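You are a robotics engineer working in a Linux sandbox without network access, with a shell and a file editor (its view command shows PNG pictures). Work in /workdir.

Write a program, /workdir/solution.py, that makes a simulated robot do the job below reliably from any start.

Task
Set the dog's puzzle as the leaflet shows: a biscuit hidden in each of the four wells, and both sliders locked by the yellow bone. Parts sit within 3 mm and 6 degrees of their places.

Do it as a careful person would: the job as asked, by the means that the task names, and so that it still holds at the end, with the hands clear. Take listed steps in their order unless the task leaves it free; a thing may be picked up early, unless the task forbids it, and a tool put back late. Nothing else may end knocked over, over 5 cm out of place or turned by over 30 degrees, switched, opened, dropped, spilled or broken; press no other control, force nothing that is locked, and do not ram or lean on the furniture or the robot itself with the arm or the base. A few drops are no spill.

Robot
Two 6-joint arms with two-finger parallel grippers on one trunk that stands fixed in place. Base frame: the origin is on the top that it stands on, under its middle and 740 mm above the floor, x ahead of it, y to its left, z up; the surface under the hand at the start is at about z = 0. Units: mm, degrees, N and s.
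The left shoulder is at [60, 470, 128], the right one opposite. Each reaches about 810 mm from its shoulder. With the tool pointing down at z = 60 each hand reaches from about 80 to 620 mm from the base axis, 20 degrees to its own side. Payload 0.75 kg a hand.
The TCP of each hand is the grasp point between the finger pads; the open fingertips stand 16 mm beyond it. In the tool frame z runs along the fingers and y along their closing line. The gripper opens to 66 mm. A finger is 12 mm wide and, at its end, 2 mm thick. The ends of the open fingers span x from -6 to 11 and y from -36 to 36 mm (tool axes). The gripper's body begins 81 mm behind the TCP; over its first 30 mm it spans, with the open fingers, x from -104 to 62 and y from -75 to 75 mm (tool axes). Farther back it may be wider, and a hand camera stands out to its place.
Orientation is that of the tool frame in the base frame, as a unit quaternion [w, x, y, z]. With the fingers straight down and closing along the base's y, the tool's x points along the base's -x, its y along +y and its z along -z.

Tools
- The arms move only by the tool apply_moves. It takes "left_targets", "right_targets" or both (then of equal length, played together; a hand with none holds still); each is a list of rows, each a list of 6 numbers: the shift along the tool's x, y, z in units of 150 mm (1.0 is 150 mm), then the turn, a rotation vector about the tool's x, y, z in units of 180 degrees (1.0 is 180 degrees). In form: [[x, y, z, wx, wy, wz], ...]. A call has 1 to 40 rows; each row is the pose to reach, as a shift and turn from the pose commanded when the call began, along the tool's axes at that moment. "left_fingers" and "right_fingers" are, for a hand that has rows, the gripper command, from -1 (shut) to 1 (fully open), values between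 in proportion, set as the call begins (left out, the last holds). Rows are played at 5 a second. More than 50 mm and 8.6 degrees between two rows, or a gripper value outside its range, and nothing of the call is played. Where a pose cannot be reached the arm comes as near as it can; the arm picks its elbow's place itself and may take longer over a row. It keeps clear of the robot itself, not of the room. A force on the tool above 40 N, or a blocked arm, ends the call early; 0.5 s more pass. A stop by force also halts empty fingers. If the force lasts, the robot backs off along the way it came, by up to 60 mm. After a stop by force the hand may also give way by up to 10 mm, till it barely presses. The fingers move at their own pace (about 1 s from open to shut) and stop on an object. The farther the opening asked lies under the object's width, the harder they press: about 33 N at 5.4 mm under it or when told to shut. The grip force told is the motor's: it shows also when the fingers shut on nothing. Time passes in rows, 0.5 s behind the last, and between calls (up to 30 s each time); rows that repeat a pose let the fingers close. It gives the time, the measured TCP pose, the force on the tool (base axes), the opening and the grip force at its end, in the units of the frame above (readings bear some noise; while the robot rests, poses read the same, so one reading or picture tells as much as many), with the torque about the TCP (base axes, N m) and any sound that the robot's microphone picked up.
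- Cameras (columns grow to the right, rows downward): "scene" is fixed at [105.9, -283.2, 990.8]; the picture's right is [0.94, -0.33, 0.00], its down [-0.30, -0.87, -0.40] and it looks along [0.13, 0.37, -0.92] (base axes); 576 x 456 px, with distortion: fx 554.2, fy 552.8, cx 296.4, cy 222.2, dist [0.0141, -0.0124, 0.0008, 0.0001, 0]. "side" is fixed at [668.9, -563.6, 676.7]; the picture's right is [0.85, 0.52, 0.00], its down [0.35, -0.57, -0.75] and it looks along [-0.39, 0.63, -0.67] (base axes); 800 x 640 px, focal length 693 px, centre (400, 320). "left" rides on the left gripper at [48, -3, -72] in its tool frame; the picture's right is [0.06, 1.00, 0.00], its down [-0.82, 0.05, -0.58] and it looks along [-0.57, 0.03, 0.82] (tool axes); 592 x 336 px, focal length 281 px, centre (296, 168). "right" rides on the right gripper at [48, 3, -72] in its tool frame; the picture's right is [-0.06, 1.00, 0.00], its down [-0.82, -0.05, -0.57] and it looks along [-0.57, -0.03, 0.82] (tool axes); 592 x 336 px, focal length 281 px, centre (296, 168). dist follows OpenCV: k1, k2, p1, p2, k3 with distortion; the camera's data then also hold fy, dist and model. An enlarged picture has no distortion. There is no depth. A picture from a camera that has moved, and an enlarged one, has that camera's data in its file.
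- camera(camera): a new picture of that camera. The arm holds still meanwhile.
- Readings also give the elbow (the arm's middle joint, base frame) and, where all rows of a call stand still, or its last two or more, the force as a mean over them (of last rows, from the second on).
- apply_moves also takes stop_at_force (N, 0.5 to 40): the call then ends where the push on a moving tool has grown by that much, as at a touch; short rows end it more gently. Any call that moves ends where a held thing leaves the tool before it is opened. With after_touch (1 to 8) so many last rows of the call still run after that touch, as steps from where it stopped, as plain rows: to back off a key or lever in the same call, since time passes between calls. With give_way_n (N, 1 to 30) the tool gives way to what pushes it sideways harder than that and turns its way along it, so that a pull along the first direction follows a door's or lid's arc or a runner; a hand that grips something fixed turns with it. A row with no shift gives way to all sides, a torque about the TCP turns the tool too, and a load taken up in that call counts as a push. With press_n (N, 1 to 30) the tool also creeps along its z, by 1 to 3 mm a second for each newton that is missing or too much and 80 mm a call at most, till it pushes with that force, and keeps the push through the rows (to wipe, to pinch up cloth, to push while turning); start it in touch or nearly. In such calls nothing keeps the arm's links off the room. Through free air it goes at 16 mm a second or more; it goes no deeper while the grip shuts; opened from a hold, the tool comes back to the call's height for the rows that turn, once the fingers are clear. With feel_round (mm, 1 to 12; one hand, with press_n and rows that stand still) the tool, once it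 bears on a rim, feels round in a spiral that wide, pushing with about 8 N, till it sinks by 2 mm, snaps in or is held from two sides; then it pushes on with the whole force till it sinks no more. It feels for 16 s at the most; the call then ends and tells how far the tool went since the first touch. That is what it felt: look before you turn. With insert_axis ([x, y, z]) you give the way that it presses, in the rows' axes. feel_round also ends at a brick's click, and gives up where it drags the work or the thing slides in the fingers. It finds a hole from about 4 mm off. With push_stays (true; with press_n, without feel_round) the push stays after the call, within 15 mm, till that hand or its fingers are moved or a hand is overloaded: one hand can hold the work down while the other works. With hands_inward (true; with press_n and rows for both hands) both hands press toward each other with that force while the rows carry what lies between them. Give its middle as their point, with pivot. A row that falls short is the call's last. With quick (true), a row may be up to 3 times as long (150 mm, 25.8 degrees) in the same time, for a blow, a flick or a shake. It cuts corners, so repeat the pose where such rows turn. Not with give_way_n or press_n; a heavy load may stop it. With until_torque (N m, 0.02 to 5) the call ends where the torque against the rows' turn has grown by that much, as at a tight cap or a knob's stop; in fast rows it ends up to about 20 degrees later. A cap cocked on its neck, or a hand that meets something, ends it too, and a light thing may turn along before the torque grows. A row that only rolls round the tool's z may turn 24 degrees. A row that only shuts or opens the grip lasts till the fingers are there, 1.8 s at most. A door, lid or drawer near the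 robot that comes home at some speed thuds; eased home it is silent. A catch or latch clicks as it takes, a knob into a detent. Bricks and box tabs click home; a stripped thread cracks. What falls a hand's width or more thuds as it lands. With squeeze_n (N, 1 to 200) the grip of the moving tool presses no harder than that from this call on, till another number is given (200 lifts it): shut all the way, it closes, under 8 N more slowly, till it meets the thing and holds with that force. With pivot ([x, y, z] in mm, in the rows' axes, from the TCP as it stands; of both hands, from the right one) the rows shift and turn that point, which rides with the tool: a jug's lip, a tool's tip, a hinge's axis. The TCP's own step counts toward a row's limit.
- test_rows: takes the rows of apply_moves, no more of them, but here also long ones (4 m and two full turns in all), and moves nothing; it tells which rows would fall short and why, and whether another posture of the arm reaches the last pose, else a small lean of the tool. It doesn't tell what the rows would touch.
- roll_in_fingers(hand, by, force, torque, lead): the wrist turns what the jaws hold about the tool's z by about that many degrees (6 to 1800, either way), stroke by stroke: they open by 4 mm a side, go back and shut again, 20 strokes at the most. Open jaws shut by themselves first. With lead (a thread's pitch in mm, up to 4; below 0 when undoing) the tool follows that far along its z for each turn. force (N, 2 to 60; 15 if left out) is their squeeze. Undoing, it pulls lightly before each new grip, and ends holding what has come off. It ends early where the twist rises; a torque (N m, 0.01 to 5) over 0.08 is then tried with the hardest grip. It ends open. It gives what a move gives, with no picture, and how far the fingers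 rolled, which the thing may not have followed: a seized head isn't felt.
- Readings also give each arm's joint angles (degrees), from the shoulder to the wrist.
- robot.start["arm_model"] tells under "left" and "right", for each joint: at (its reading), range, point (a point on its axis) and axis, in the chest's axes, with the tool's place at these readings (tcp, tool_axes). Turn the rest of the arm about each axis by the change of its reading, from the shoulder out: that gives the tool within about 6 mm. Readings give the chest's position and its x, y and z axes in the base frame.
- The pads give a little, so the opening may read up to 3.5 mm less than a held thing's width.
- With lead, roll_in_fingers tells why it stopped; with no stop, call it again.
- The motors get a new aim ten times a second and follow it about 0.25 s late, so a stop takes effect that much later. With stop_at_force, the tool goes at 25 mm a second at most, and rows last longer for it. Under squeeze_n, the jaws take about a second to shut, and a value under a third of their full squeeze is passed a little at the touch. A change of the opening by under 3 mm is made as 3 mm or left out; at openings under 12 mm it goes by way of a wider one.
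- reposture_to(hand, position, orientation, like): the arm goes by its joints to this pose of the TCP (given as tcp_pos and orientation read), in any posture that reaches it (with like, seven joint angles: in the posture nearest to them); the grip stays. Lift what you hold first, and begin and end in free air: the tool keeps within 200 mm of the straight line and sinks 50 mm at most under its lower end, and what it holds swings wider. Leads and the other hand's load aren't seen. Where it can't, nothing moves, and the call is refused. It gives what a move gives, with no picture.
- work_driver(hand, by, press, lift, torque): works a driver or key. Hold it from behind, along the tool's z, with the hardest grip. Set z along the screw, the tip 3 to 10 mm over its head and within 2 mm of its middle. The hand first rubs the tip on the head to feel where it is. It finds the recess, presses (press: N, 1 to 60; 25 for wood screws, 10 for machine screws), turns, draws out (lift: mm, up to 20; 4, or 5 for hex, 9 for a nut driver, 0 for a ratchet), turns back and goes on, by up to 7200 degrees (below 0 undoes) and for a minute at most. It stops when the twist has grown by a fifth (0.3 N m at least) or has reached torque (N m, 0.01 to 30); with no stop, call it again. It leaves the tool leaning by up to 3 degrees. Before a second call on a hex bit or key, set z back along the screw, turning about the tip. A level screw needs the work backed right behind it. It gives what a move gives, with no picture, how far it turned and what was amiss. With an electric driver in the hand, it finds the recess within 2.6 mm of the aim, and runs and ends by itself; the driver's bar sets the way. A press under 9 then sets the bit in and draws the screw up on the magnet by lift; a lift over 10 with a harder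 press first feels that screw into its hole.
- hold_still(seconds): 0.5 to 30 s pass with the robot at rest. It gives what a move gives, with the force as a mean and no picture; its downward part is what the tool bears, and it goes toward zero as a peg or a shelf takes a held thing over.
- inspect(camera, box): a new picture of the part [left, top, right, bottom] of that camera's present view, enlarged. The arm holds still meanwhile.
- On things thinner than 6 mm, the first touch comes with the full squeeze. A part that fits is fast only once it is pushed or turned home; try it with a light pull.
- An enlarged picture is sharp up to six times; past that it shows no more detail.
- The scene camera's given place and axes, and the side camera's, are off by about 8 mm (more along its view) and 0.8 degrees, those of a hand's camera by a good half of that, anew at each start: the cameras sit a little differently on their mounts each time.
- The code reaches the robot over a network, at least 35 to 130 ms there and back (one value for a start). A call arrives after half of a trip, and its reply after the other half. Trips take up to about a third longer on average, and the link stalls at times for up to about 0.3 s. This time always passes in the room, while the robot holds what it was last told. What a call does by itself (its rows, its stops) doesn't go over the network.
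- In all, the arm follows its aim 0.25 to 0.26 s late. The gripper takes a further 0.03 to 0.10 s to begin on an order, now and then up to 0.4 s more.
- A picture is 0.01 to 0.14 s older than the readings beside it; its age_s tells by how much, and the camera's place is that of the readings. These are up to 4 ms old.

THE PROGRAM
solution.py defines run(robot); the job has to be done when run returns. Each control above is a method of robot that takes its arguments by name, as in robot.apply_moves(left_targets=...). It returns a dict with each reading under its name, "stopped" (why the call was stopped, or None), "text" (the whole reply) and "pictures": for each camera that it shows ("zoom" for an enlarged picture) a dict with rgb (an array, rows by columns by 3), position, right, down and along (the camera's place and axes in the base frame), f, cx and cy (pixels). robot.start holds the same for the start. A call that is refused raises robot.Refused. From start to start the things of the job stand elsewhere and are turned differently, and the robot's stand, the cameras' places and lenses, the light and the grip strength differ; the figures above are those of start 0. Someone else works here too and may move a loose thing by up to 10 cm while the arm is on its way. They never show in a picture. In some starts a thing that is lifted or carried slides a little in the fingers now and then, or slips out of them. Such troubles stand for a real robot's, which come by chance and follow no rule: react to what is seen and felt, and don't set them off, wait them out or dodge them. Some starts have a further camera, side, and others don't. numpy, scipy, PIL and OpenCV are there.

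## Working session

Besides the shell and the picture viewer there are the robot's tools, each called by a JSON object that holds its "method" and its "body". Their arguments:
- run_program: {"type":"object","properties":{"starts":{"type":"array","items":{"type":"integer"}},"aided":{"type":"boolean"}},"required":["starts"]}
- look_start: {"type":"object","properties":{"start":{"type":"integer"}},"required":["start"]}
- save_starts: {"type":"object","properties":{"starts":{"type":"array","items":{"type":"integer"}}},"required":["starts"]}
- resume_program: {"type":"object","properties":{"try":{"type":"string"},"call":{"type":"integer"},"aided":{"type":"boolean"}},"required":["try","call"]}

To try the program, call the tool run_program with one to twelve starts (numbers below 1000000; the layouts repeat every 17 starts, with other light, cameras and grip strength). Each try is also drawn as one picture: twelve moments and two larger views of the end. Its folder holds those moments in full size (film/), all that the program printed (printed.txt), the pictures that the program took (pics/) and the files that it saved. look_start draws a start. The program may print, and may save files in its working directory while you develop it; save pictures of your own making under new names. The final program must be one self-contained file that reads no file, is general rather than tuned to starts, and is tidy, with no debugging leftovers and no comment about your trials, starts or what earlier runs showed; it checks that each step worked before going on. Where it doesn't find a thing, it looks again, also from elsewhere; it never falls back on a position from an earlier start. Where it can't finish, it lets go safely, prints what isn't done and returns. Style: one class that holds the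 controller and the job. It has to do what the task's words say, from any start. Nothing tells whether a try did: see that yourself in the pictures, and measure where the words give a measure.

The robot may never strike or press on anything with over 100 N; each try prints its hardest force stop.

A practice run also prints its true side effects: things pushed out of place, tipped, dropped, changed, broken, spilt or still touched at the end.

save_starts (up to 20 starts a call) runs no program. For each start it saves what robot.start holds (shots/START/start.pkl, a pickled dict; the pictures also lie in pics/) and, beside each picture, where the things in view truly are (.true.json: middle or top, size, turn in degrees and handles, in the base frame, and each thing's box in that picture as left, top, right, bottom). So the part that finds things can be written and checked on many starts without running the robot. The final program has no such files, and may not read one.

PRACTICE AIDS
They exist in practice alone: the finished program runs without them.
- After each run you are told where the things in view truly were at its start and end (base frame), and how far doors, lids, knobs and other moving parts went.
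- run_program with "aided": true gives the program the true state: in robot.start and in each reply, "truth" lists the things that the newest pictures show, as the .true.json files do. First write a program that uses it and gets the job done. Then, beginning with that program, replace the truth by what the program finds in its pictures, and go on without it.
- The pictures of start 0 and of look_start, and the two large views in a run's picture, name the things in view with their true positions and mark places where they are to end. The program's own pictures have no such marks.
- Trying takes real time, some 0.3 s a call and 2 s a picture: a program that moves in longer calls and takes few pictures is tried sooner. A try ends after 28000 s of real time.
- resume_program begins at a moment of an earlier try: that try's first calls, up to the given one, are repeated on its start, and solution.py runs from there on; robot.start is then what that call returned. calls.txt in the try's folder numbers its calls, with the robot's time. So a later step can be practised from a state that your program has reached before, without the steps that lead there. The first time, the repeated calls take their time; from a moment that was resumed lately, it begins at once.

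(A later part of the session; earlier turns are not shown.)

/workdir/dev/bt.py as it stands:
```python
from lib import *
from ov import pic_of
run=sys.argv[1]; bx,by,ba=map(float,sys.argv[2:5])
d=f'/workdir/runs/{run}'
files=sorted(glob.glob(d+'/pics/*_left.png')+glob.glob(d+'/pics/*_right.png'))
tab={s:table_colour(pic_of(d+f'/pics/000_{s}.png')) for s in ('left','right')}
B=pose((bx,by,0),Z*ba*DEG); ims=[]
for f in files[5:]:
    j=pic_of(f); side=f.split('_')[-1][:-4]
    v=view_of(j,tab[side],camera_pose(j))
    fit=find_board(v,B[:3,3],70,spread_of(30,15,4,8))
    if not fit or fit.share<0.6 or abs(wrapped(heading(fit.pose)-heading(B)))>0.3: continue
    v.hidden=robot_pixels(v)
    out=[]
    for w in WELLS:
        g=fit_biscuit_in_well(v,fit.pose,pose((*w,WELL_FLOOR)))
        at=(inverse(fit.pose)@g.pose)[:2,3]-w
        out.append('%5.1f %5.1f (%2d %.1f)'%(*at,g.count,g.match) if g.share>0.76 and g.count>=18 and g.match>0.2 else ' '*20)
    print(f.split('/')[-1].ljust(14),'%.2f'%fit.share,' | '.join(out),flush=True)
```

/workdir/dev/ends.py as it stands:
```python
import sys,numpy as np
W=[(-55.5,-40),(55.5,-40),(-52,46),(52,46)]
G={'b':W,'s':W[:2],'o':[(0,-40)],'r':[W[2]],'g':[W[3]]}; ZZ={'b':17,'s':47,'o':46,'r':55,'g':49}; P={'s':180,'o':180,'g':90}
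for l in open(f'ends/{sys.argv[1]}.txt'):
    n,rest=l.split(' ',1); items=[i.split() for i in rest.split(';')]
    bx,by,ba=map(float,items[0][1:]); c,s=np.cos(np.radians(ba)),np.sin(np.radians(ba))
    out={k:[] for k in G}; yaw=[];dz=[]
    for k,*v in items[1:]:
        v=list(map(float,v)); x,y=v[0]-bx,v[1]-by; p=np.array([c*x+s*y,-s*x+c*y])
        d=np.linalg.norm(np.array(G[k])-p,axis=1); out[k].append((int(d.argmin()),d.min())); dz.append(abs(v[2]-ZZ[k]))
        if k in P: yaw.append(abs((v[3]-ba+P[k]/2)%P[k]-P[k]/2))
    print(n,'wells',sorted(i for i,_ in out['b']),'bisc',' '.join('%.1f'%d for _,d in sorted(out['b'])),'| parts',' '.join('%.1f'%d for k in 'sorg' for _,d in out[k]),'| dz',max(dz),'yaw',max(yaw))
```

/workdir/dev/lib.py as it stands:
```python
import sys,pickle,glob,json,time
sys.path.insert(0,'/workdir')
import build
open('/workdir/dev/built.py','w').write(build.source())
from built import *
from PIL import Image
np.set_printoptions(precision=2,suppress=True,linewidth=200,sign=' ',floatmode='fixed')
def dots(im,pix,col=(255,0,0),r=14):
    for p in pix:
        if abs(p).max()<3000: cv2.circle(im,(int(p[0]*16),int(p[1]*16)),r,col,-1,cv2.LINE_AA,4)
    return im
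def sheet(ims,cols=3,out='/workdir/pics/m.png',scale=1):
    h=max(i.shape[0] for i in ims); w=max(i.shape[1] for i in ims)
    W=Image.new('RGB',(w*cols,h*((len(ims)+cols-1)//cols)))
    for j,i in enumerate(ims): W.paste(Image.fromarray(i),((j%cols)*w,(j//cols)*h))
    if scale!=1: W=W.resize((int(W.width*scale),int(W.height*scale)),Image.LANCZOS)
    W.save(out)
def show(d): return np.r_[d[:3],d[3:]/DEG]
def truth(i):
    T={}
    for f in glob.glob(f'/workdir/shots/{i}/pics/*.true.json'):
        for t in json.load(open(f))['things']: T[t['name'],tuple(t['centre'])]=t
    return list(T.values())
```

{"method": "run_program", "body": {"starts": [3001,3002,3003,3004,3005,3006,3007,3008,3009,3010,3011,3012]}}

```text
start 3001: the program ran to its end; ended at 747 s after 555 calls; force stops 0; side effects: none; picture: runs/044_start3001/film.png
truly, at the start (base frame, mm): dog puzzle board middle [368.0, -108.0, 21.0], turned -82.0 degrees; dog biscuit middle [175.0, -35.0, 8.0], turned 164.0 degrees; dog biscuit middle [244.0, 60.0, 8.0], turned 101.0 degrees; dog biscuit middle [443.0, 80.0, 8.0], turned -125.0 degrees; dog biscuit middle [336.0, 221.0, 8.0], turned -55.0 degrees; blue slider middle [377.0, 89.0, 18.0], turned 0.0 degrees; blue slider middle [347.0, -320.0, 18.0], turned 90.0 degrees; yellow bone block middle [458.0, -429.0, 17.0], turned -22.0 degrees; red round cover middle [160.0, -248.0, 26.0], turned -90.0 degrees; green square cover middle [357.0, 294.0, 20.0], turned -133.0 degrees; leaflet middle [640.0, -10.0, 133.0], turned -76.0 degrees
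truly, at the end (base frame, mm): dog puzzle board middle [368.0, -109.0, 21.0], turned -83.0 degrees; dog biscuit middle [335.0, -170.0, 17.0], turned 110.0 degrees; dog biscuit middle [408.0, -52.0, 17.0], turned -158.0 degrees; dog biscuit middle [421.0, -153.0, 17.0], turned -159.0 degrees; blue slider middle [336.0, -170.0, 47.0], turned 97.0 degrees; blue slider middle [320.0, -59.0, 47.0], turned 97.0 degrees; yellow bone block middle [328.0, -115.0, 46.0], turned 97.0 degrees; red round cover middle [407.0, -53.0, 55.0], turned -95.0 degrees; green square cover middle [420.0, -155.0, 49.0], turned 97.0 degrees
The puzzle is set.

start 3002: the program ran to its end; ended at 727 s after 506 calls; force stops 0; side effects: none; picture: runs/044_start3002/film.png
truly, at the start (base frame, mm): dog puzzle board middle [217.0, -48.0, 21.0], turned -92.0 degrees; dog biscuit middle [-5.0, 223.0, 8.0], turned 141.0 degrees; dog biscuit middle [141.0, 304.0, 8.0], turned 40.0 degrees; dog biscuit middle [72.0, 88.0, 8.0], turned 164.0 degrees; dog biscuit middle [234.0, 221.0, 8.0], turned 138.0 degrees; blue slider middle [233.0, 134.0, 18.0], turned 179.0 degrees; blue slider middle [108.0, -309.0, 18.0], turned -42.0 degrees; yellow bone block middle [16.0, -172.0, 17.0], turned 152.0 degrees; red round cover middle [284.0, -230.0, 26.0], turned 115.0 degrees; green square cover middle [219.0, 340.0, 20.0], turned 50.0 degrees; leaflet middle [511.0, -137.0, 133.0], turned -86.0 degrees
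truly, at the end (base frame, mm): dog puzzle board middle [217.0, -48.0, 21.0], turned -92.0 degrees; dog biscuit middle [179.0, 10.0, 17.0], turned 140.0 degrees; dog biscuit middle [176.0, -101.0, 17.0], turned -80.0 degrees; blue slider middle [175.0, -102.0, 47.0], turned -92.0 degrees; blue slider middle [180.0, 10.0, 47.0], turned -92.0 degrees; yellow bone block middle [176.0, -47.0, 46.0], turned 88.0 degrees; red round cover middle [266.0, 2.0, 55.0], turned 127.0 degrees; green square cover middle [260.0, -100.0, 49.0], turned 88.0 degrees
The puzzle is set.

start 3003: the program ran to its end; ended at 688 s after 508 calls; force stops 0; side effects: none; picture: runs/044_start3003/film.png
truly, at the start (base frame, mm): dog puzzle board middle [285.0, 14.0, 21.0], turned -120.0 degrees; dog biscuit middle [85.0, 170.0, 8.0], turned 136.0 degrees; dog biscuit middle [193.0, 369.0, 8.0], turned -57.0 degrees; dog biscuit middle [194.0, 233.0, 8.0], turned -75.0 degrees; dog biscuit middle [116.0, 240.0, 8.0], turned -156.0 degrees; blue slider middle [340.0, 221.0, 18.0], turned -79.0 degrees; blue slider middle [387.0, -339.0, 18.0], turned 51.0 degrees; yellow bone block middle [253.0, -234.0, 17.0], turned 140.0 degrees; red round cover middle [392.0, -176.0, 26.0], turned 95.0 degrees; green square cover middle [361.0, 305.0, 20.0], turned 160.0 degrees; leaflet middle [562.0, 11.0, 133.0], turned -87.0 degrees
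truly, at the end (base frame, mm): dog puzzle board middle [282.0, 15.0, 21.0], turned -120.0 degrees; dog biscuit middle [347.0, 39.0, 17.0], turned 151.0 degrees; dog biscuit middle [297.0, -54.0, 17.0], turned 153.0 degrees; dog biscuit middle [276.0, 83.0, 17.0], turned -59.0 degrees; dog biscuit middle [220.0, -11.0, 17.0], turned -135.0 degrees; blue slider middle [275.0, 83.0, 47.0], turned -120.0 degrees; blue slider middle [220.0, -15.0, 47.0], turned -120.0 degrees; yellow bone block middle [247.0, 34.0, 46.0], turned -120.0 degrees; red round cover middle [348.0, 36.0, 55.0], turned 110.0 degrees; green square cover middle [296.0, -52.0, 49.0], turned 60.0 degrees
Setback: the slider needs another grip
Setback: the slider needs another grip
The puzzle is set.

start 3004: the program ran to its end; ended at 664 s after 465 calls; force stops 0; side effects: none; picture: runs/044_start3004/film.png
truly, at the start (base frame, mm): dog puzzle board middle [295.0, 9.0, 21.0], turned -174.0 degrees; dog biscuit middle [180.0, 155.0, 8.0], turned -140.0 degrees; dog biscuit middle [254.0, 338.0, 8.0], turned -41.0 degrees; dog biscuit middle [251.0, 205.0, 8.0], turned -80.0 degrees; dog biscuit middle [289.0, 280.0, 8.0], turned 64.0 degrees; blue slider middle [505.0, 149.0, 18.0], turned -60.0 degrees; blue slider middle [253.0, -388.0, 18.0], turned -45.0 degrees; yellow bone block middle [286.0, -164.0, 17.0], turned 7.0 degrees; red round cover middle [485.0, -65.0, 26.0], turned 178.0 degrees; green square cover middle [416.0, 348.0, 20.0], turned -142.0 degrees; leaflet middle [673.0, -35.0, 133.0], turned -88.0 degrees
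truly, at the end (base frame, mm): dog puzzle board middle [293.0, 8.0, 21.0], turned -174.0 degrees; dog biscuit middle [246.0, -42.0, 17.0], turned -136.0 degrees; dog biscuit middle [344.0, 54.0, 17.0], turned -84.0 degrees; dog biscuit middle [350.0, -31.0, 17.0], turned -72.0 degrees; dog biscuit middle [235.0, 43.0, 17.0], turned 67.0 degrees; blue slider middle [345.0, 54.0, 47.0], turned 6.0 degrees; blue slider middle [234.0, 43.0, 47.0], turned -175.0 degrees; yellow bone block middle [289.0, 48.0, 46.0], turned -175.0 degrees; red round cover middle [349.0, -33.0, 55.0], turned -162.0 degrees; green square cover middle [245.0, -42.0, 49.0], turned -174.0 degrees
Setback: the slider needs another grip
Setback: the slider needs another grip
Setback: the square cover is not where it was
The puzzle is set.

start 3005: the program ran to its end; ended at 712 s after 531 calls; force stops 0; side effects: none; picture: runs/044_start3005/film.png
truly, at the start (base frame, mm): dog puzzle board middle [331.0, -130.0, 21.0], turned -94.0 degrees; dog biscuit middle [212.0, 79.0, 8.0], turned -113.0 degrees; dog biscuit middle [144.0, 50.0, 8.0], turned 153.0 degrees; dog biscuit middle [166.0, -25.0, 8.0], turned 37.0 degrees; dog biscuit middle [250.0, 286.0, 8.0], turned -1.0 degrees; blue slider middle [498.0, 14.0, 18.0], turned 82.0 degrees; blue slider middle [367.0, -310.0, 18.0], turned -156.0 degrees; yellow bone block middle [250.0, -350.0, 17.0], turned 14.0 degrees; red round cover middle [501.0, -265.0, 26.0], turned -178.0 degrees; green square cover middle [365.0, 98.0, 20.0], turned 153.0 degrees; leaflet middle [658.0, -146.0, 133.0], turned -88.0 degrees
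truly, at the end (base frame, mm): dog puzzle board middle [331.0, -130.0, 21.0], turned -94.0 degrees; dog biscuit middle [380.0, -82.0, 17.0], turned -141.0 degrees; dog biscuit middle [287.0, -182.0, 17.0], turned -167.0 degrees; dog biscuit middle [294.0, -72.0, 17.0], turned -131.0 degrees; dog biscuit middle [374.0, -186.0, 17.0], turned -153.0 degrees; blue slider middle [287.0, -183.0, 47.0], turned 86.0 degrees; blue slider middle [295.0, -71.0, 47.0], turned 86.0 degrees; yellow bone block middle [290.0, -128.0, 46.0], turned 86.0 degrees; red round cover middle [380.0, -81.0, 55.0], turned -152.0 degrees; green square cover middle [372.0, -186.0, 49.0], turned 176.0 degrees
The puzzle is set.

start 3006: the program ran to its end; ended at 749 s after 528 calls; force stops 0; side effects: none; picture: runs/044_start3006/film.png
truly, at the start (base frame, mm): dog puzzle board middle [198.0, -43.0, 21.0], turned -68.0 degrees; dog biscuit middle [391.0, -233.0, 8.0], turned 11.0 degrees; dog biscuit middle [299.0, -287.0, 8.0], turned -135.0 degrees; dog biscuit middle [233.0, -246.0, 8.0], turned -146.0 degrees; dog biscuit middle [181.0, -260.0, 8.0], turned 92.0 degrees; blue slider middle [16.0, -127.0, 18.0], turned -115.0 degrees; blue slider middle [145.0, 278.0, 18.0], turned 90.0 degrees; yellow bone block middle [276.0, 218.0, 17.0], turned 164.0 degrees; red round cover middle [21.0, 234.0, 26.0], turned -73.0 degrees; green square cover middle [111.0, -249.0, 20.0], turned -113.0 degrees
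truly, at the end (base frame, mm): dog puzzle board middle [196.0, -39.0, 21.0], turned -70.0 degrees; dog biscuit middle [221.0, 25.0, 17.0], turned 30.0 degrees; dog biscuit middle [256.0, -73.0, 17.0], turned -145.0 degrees; dog biscuit middle [139.0, -3.0, 17.0], turned 50.0 degrees; dog biscuit middle [177.0, -105.0, 17.0], turned -68.0 degrees; blue slider middle [177.0, -105.0, 47.0], turned -70.0 degrees; blue slider middle [139.0, 0.0, 47.0], turned 110.0 degrees; yellow bone block middle [159.0, -51.0, 46.0], turned -70.0 degrees; red round cover middle [221.0, 27.0, 55.0], turned -37.0 degrees; green square cover middle [256.0, -73.0, 49.0], turned 110.0 degrees
The puzzle is set.

start 3007: the program ran to its end; ended at 736 s after 551 calls; force stops 0; side effects: none; picture: runs/044_start3007/film.png
truly, at the start (base frame, mm): dog puzzle board middle [246.0, 54.0, 21.0], turned -36.0 degrees; dog biscuit middle [222.0, -210.0, 8.0], turned -140.0 degrees; dog biscuit middle [162.0, -281.0, 8.0], turned 70.0 degrees; dog biscuit middle [190.0, -144.0, 8.0], turned 51.0 degrees; dog biscuit middle [58.0, -171.0, 8.0], turned 90.0 degrees; blue slider middle [-30.0, -194.0, 18.0], turned 163.0 degrees; blue slider middle [46.0, 226.0, 18.0], turned 39.0 degrees; yellow bone block middle [261.0, 304.0, 17.0], turned -119.0 degrees; red round cover middle [151.0, 267.0, 26.0], turned 142.0 degrees; green square cover middle [358.0, -135.0, 20.0], turned -100.0 degrees
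truly, at the end (base frame, mm): dog puzzle board middle [246.0, 53.0, 21.0], turned -36.0 degrees; dog biscuit middle [178.0, 53.0, 17.0], turned -156.0 degrees; dog biscuit middle [230.0, 120.0, 17.0], turned -6.0 degrees; dog biscuit middle [268.0, -10.0, 17.0], turned 49.0 degrees; dog biscuit middle [315.0, 60.0, 17.0], turned 99.0 degrees; blue slider middle [269.0, -12.0, 47.0], turned 144.0 degrees; blue slider middle [177.0, 53.0, 47.0], turned -35.0 degrees; yellow bone block middle [223.0, 21.0, 46.0], turned 144.0 degrees; red round cover middle [230.0, 122.0, 55.0], turned -147.0 degrees; green square cover middle [314.0, 60.0, 49.0], turned -126.0 degrees
Setback: the biscuit is not where it was
The puzzle is set.

start 3008: the program ran to its end; ended at 653 s after 451 calls; force stops 0; side effects: none; picture: runs/044_start3008/film.png
truly, at the start (base frame, mm): dog puzzle board middle [388.0, 234.0, 21.0], turned -40.0 degrees; dog biscuit middle [320.0, 28.0, 8.0], turned 47.0 degrees; dog biscuit middle [383.0, -62.0, 8.0], turned 52.0 degrees; dog biscuit middle [165.0, -92.0, 8.0], turned 159.0 degrees; dog biscuit middle [7.0, -116.0, 8.0], turned 15.0 degrees; blue slider middle [79.0, -105.0, 18.0], turned -135.0 degrees; blue slider middle [128.0, 210.0, 18.0], turned -107.0 degrees; yellow bone block middle [11.0, 284.0, 17.0], turned 123.0 degrees; red round cover middle [232.0, 28.0, 26.0], turned 85.0 degrees; green square cover middle [1.0, -221.0, 20.0], turned 117.0 degrees
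truly, at the end (base frame, mm): dog puzzle board middle [386.0, 235.0, 21.0], turned -40.0 degrees; dog biscuit middle [404.0, 168.0, 17.0], turned -21.0 degrees; dog biscuit middle [375.0, 304.0, 17.0], turned 73.0 degrees; dog biscuit middle [319.0, 240.0, 17.0], turned 122.0 degrees; dog biscuit middle [455.0, 237.0, 17.0], turned 20.0 degrees; blue slider middle [404.0, 169.0, 47.0], turned -40.0 degrees; blue slider middle [318.0, 241.0, 47.0], turned 140.0 degrees; yellow bone block middle [360.0, 206.0, 46.0], turned -40.0 degrees; red round cover middle [376.0, 305.0, 55.0], turned 122.0 degrees; green square cover middle [454.0, 237.0, 49.0], turned 140.0 degrees
The puzzle is set.

start 3009: the program ran to its end; ended at 640 s after 448 calls; force stops 0; side effects: none; picture: runs/044_start3009/film.png
truly, at the start (base frame, mm): dog puzzle board middle [356.0, 23.0, 21.0], turned -84.0 degrees; dog biscuit middle [188.0, 38.0, 8.0], turned -76.0 degrees; dog biscuit middle [165.0, 224.0, 8.0], turned 82.0 degrees; dog biscuit middle [162.0, 106.0, 8.0], turned 42.0 degrees; dog biscuit middle [262.0, 236.0, 8.0], turned 154.0 degrees; blue slider middle [369.0, 212.0, 18.0], turned 172.0 degrees; blue slider middle [378.0, -181.0, 18.0], turned -9.0 degrees; yellow bone block middle [193.0, -121.0, 17.0], turned 39.0 degrees; red round cover middle [471.0, -257.0, 26.0], turned 173.0 degrees; green square cover middle [506.0, 126.0, 20.0], turned -180.0 degrees; leaflet middle [645.0, 67.0, 133.0], turned -90.0 degrees
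truly, at the end (base frame, mm): dog puzzle board middle [350.0, 17.0, 21.0], turned -83.0 degrees; dog biscuit middle [318.0, -44.0, 17.0], turned -128.0 degrees; dog biscuit middle [390.0, 73.0, 17.0], turned 111.0 degrees; dog biscuit middle [305.0, 66.0, 17.0], turned -176.0 degrees; dog biscuit middle [403.0, -28.0, 17.0], turned 156.0 degrees; blue slider middle [304.0, 67.0, 47.0], turned 97.0 degrees; blue slider middle [317.0, -44.0, 47.0], turned 97.0 degrees; yellow bone block middle [311.0, 11.0, 46.0], turned 97.0 degrees; red round cover middle [389.0, 73.0, 55.0], turned -164.0 degrees; green square cover middle [402.0, -28.0, 49.0], turned -173.0 degrees
The puzzle is set.

start 3010: the program ran to its end; ended at 652 s after 479 calls; force stops 0; side effects: none; picture: runs/044_start3010/film.png
truly, at the start (base frame, mm): dog puzzle board middle [352.0, 49.0, 21.0], turned 12.0 degrees; dog biscuit middle [307.0, -190.0, 8.0], turned 6.0 degrees; dog biscuit middle [252.0, -252.0, 8.0], turned -2.0 degrees; dog biscuit middle [-2.0, -146.0, 8.0], turned 12.0 degrees; dog biscuit middle [4.0, -205.0, 8.0], turned 139.0 degrees; blue slider middle [108.0, -156.0, 18.0], turned 151.0 degrees; blue slider middle [82.0, 304.0, 18.0], turned 2.0 degrees; yellow bone block middle [198.0, 274.0, 17.0], turned 86.0 degrees; red round cover middle [151.0, 90.0, 26.0], turned 155.0 degrees; green square cover middle [378.0, -196.0, 20.0], turned -8.0 degrees
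truly, at the end (base frame, mm): dog puzzle board middle [354.0, 50.0, 21.0], turned 12.0 degrees; dog biscuit middle [293.0, 84.0, 17.0], turned 32.0 degrees; dog biscuit middle [394.0, 105.0, 17.0], turned 103.0 degrees; dog biscuit middle [416.0, 23.0, 17.0], turned 16.0 degrees; dog biscuit middle [308.0, 0.0, 17.0], turned 132.0 degrees; blue slider middle [417.0, 22.0, 47.0], turned -168.0 degrees; blue slider middle [308.0, -1.0, 47.0], turned -168.0 degrees; yellow bone block middle [363.0, 12.0, 46.0], turned 12.0 degrees; red round cover middle [293.0, 85.0, 55.0], turned -73.0 degrees; green square cover middle [394.0, 105.0, 49.0], turned 12.0 degrees
Setback: the biscuit is no longer where it was
The puzzle is set.

start 3011: the program ran to its end; ended at 761 s after 567 calls; force stops 0; side effects: none; picture: runs/044_start3011/film.png
truly, at the start (base frame, mm): dog puzzle board middle [350.0, 9.0, 21.0], turned 170.0 degrees; dog biscuit middle [374.0, -197.0, 8.0], turned -108.0 degrees; dog biscuit middle [214.0, -271.0, 8.0], turned 128.0 degrees; dog biscuit middle [157.0, -223.0, 8.0], turned 46.0 degrees; dog biscuit middle [4.0, -251.0, 8.0], turned 93.0 degrees; blue slider middle [47.0, -135.0, 18.0], turned -99.0 degrees; blue slider middle [-5.0, 225.0, 18.0], turned -141.0 degrees; yellow bone block middle [352.0, 239.0, 17.0], turned -126.0 degrees; red round cover middle [135.0, -29.0, 26.0], turned 115.0 degrees; green square cover middle [219.0, -164.0, 20.0], turned 78.0 degrees
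truly, at the end (base frame, mm): dog puzzle board middle [349.0, 12.0, 21.0], turned 170.0 degrees; dog biscuit middle [391.0, -43.0, 17.0], turned -84.0 degrees; dog biscuit middle [290.0, -26.0, 17.0], turned -96.0 degrees; dog biscuit middle [302.0, 61.0, 17.0], turned 50.0 degrees; dog biscuit middle [409.0, 41.0, 17.0], turned 140.0 degrees; blue slider middle [301.0, 60.0, 47.0], turned 170.0 degrees; blue slider middle [411.0, 42.0, 47.0], turned -10.0 degrees; yellow bone block middle [357.0, 51.0, 46.0], turned -10.0 degrees; red round cover middle [392.0, -43.0, 55.0], turned 44.0 degrees; green square cover middle [289.0, -25.0, 49.0], turned 80.0 degrees
Setback: the bone is not where it was
The puzzle is set.

start 3012: the program ran to its end; ended at 609 s after 442 calls; force stops 0; side effects: none; picture: runs/044_start3012/film.png
truly, at the start (base frame, mm): dog puzzle board middle [193.0, 9.0, 21.0], turned 164.0 degrees; dog biscuit middle [121.0, 205.0, 8.0], turned 95.0 degrees; dog biscuit middle [125.0, 264.0, 8.0], turned -52.0 degrees; dog biscuit middle [229.0, 206.0, 8.0], turned 66.0 degrees; dog biscuit middle [208.0, 302.0, 8.0], turned 133.0 degrees; blue slider middle [306.0, 243.0, 18.0], turned 1.0 degrees; blue slider middle [251.0, -254.0, 18.0], turned -129.0 degrees; yellow bone block middle [284.0, -352.0, 17.0], turned 164.0 degrees; red round cover middle [405.0, -160.0, 26.0], turned 14.0 degrees; green square cover middle [347.0, 386.0, 20.0], turned 133.0 degrees; leaflet middle [563.0, 181.0, 133.0], turned -71.0 degrees
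truly, at the end (base frame, mm): dog puzzle board middle [194.0, 9.0, 21.0], turned 163.0 degrees; dog biscuit middle [231.0, -50.0, 17.0], turned 161.0 degrees; blue slider middle [260.0, 31.0, 47.0], turned -17.0 degrees; blue slider middle [153.0, 64.0, 47.0], turned 163.0 degrees; yellow bone block middle [206.0, 46.0, 46.0], turned 163.0 degrees; red round cover middle [230.0, -50.0, 55.0], turned 42.0 degrees; green square cover middle [131.0, -19.0, 49.0], turned -107.0 degrees
Setback: the biscuit is no longer where it was
The puzzle is set.
```

```bash
cd /workdir/dev; cat > ends/044.txt <<'E'
3001 B 368 -109 -83; b 335 -170 17; b 408 -52 17; b 421 -153 17; s 336 -170 47 97; s 320 -59 47 97; o 328 -115 46 97; r 407 -53 55; g 420 -155 49 97
3002 B 217 -48 -92; b 179 10 17; b 176 -101 17; s 175 -102 47 -92; s 180 10 47 -92; o 176 -47 46 88; r 266 2 55; g 260 -100 49 88
3003 B 282 15 -120; b 347 39 17; b 297 -54 17; b 276 83 17; b 220 -11 17; s 275 83 47 -120; s 220 -15 47 -120; o 247 34 46 -120; r 348 36 55; g 296 -52 49 60
3004 B 293 8 -174; b 246 -42 17; b 344 54 17; b 350 -31 17; b 235 43 17; s 345 54 47 6; s 234 43 47 -175; o 289 48 46 -175; r 349 -33 55; g 245 -42 49 -174
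3005 B 331 -130 -94; b 380 -82 17; b 287 -182 17; b 294 -72 17; b 374 -186 17; s 287 -183 47 86; s 295 -71 47 86; o 290 -128 46 86; r 380 -81 55; g 372 -186 49 176
3006 B 196 -39 -70; b 221 25 17; b 256 -73 17; b 139 -3 17; b 177 -105 17; s 177 -105 47 -70; s 139 0 47 110; o 159 -51 46 -70; r 221 27 55; g 256 -73 49 110
3007 B 246 53 -36; b 178 53 17; b 230 120 17; b 268 -10 17; b 315 60 17; s 269 -12 47 144; s 177 53 47 -35; o 223 21 46 144; r 230 122 55; g 314 60 49 -126
3008 B 386 235 -40; b 404 168 17; b 375 304 17; b 319 240 17; b 455 237 17; s 404 169 47 -40; s 318 241 47 140; o 360 206 46 -40; r 376 305 55; g 454 237 49 140
3009 B 350 17 -83; b 318 -44 17; b 390 73 17; b 305 66 17; b 403 -28 17; s 304 67 47 97; s 317 -44 47 97; o 311 11 46 97; r 389 73 55; g 402 -28 49 -173
3010 B 354 50 12; b 293 84 17; b 394 105 17; b 416 23 17; b 308 0 17; s 417 22 47 -168; s 308 -1 47 -168; o 363 12 46 12; r 293 85 55; g 394 105 49 12
3011 B 349 12 170; b 391 -43 17; b 290 -26 17; b 302 61 17; b 409 41 17; s 301 60 47 170; s 411 42 47 -10; o 357 51 46 -10; r 392 -43 55; g 289 -25 49 80
3012 B 194 9 163; b 231 -50 17; s 260 31 47 -17; s 153 64 47 163; o 206 46 46 163; r 230 -50 55; g 131 -19 49 -107
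E
python3 ends.py 044
export OMP_NUM_THREADS=1
(python3 bt.py 044_start3001 368 -109 -83 > /tmp/b1.txt 2>&1; python3 bt.py 044_start3003 282 15 -120 > /tmp/b3.txt 2>&1) &
(python3 bt.py 044_start3002 217 -48 -92 > /tmp/b2.txt 2>&1; python3 bt.py 044_start3012 194 9 163 > /tmp/b12.txt 2>&1); wait
for f in b1 b2 b3 b12; do echo == $f; python3 - /tmp/$f.txt <<'E'
import sys
L=[l.rstrip('\n') for l in open(sys.argv[1])]
for k in range(4):
    seen=[(l[:14].strip(),l[20:].split(' | ')[k].strip()) for l in L if len(l[20:].split(' | '))==4 and l[20:].split(' | ')[k].strip()]
    print('well',k,seen[-3:])
E
done
```

```text
3001 wells [1, 2, 3] bisc 1.0 0.7 2.2 | parts 1.4 1.5 1.2 1.3 0.0 | dz 0.0 yaw 0.0
3002 wells [0, 1] bisc 1.1 1.4 | parts 0.1 1.5 1.1 1.3 2.0 | dz 0.0 yaw 0.0
3003 wells [0, 1, 2, 3] bisc 0.9 2.1 2.1 1.5 | parts 0.1 2.0 1.1 1.0 1.0 | dz 0.0 yaw 0.0
3004 wells [0, 1, 2, 3] bisc 0.4 1.7 1.4 1.2 | parts 1.1 1.1 0.3 0.9 1.6 | dz 0.0 yaw 1.0
3005 wells [0, 1, 2, 3] bisc 1.0 0.6 0.8 1.2 | parts 0.5 0.8 1.4 0.6 1.6 | dz 0.0 yaw 0.0
3006 wells [0, 1, 2, 3] bisc 2.5 0.4 0.7 1.3 | parts 0.4 0.7 1.8 1.5 1.3 | dz 0.0 yaw 0.0
3007 wells [0, 1, 2, 3] bisc 0.5 2.1 1.2 0.4 | parts 1.6 0.6 0.6 1.6 1.2 | dz 0.0 yaw 1.0
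3008 wells [0, 1, 2, 3] bisc 1.2 1.4 0.8 0.4 | parts 1.2 1.0 1.7 1.4 1.4 | dz 0.0 yaw 0.0
3009 wells [0, 1, 2, 3] bisc 1.9 1.4 1.4 1.4 | parts 0.5 1.0 1.3 1.3 1.0 | dz 0.0 yaw 0.0
3010 wells [0, 1, 2, 3] bisc 0.7 0.8 0.6 1.5 | parts 0.6 0.3 1.3 1.0 1.5 | dz 0.0 yaw 0.0
3011 wells [0, 1, 2, 3] bisc 1.8 0.7 1.4 1.7 | parts 1.1 0.5 1.1 0.7 1.1 | dz 0.0 yaw 0.0
3012 wells [2] bisc 0.7 | parts 1.2 0.6 1.3 0.3 0.8 | dz 0.0 yaw 0.0
== b1
well 0 [('348_right.png', '0.5  -0.4 (40 1.0)'), ('351_right.png', '0.8  -0.5 (40 1.0)'), ('354_right.png', '0.6  -0.4 (39 1.0)')]
well 1 [('432_right.png', '0.4  -0.8 (20 0.9)'), ('435_right.png', '-0.2  -0.0 (18 0.6)'), ('438_right.png', '0.4   0.0 (40 1.0)')]
well 2 [('475_right.png', '-0.1   1.8 (21 1.0)'), ('478_right.png', '-0.5   2.2 (24 1.0)'), ('494_right.png', '0.6   1.4 (39 1.0)')]
well 3 [('508_right.png', '-1.1   1.3 (39 1.0)'), ('528_right.png', '-1.1   0.8 (38 1.0)'), ('553_right.png', '-1.2   0.8 (39 1.0)')]
== b2
well 0 [('325_right.png', '-1.1  -0.4 (40 1.0)'), ('328_right.png', '-0.7  -0.4 (40 1.0)'), ('331_right.png', '-0.9  -0.3 (40 1.0)')]
well 1 [('389_left.png', '0.5   0.3 (40 1.0)'), ('393_right.png', '-0.0   0.3 (38 1.0)'), ('396_right.png', '0.4   0.5 (40 1.0)')]
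well 2 [('430_right.png', '-2.0   0.2 (39 1.0)'), ('437_right.png', '-2.0   0.6 (34 1.0)'), ('452_right.png', '-0.5  -0.7 (40 1.0)')]
well 3 [('427_right.png', '-1.3   0.5 (18 1.0)'), ('449_right.png', '-1.4   0.5 (26 1.0)'), ('497_right.png', '-1.2   0.2 (40 1.0)')]
== b3
well 0 [('281_left.png', '-0.2   1.1 (40 1.0)'), ('284_left.png', '0.1   1.1 (39 1.0)'), ('287_left.png', '-0.5   0.8 (40 1.0)')]
well 1 [('384_right.png', '-1.3  -0.4 (38 1.0)'), ('387_right.png', '-1.5  -0.5 (26 1.0)'), ('390_right.png', '-1.5  -0.6 (38 1.0)')]
well 2 [('400_right.png', '-1.6  -0.9 (24 0.9)'), ('432_right.png', '-1.9  -0.8 (31 1.0)'), ('449_left.png', '-0.7  -1.5 (39 1.0)')]
well 3 [('496_right.png', '-2.4  -2.2 (35 1.0)'), ('512_right.png', '0.5   0.6 (40 1.0)'), ('515_right.png', '0.4   0.4 (39 1.0)')]
== b12
well 0 [('268_left.png', '0.6   0.2 (40 1.0)'), ('271_left.png', '1.0   0.1 (38 1.0)'), ('275_left.png', '0.0  -0.0 (39 1.0)')]
well 1 [('334_right.png', '-0.2  -1.1 (40 1.0)'), ('338_right.png', '-0.3  -1.1 (39 1.0)'), ('341_right.png', '0.1  -1.4 (31 0.9)')]
well 2 [('400_right.png', '0.0  -0.6 (38 1.0)'), ('403_right.png', '1.3  -0.9 (22 0.8)'), ('405_right.png', '1.8  -1.2 (20 0.8)')]
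well 3 [('430_right.png', '0.5   0.5 (33 1.0)'), ('440_right.png', '0.4   0.5 (40 1.0)'), ('444_right.png', '-0.5   0.1 (39 1.0)')]
```

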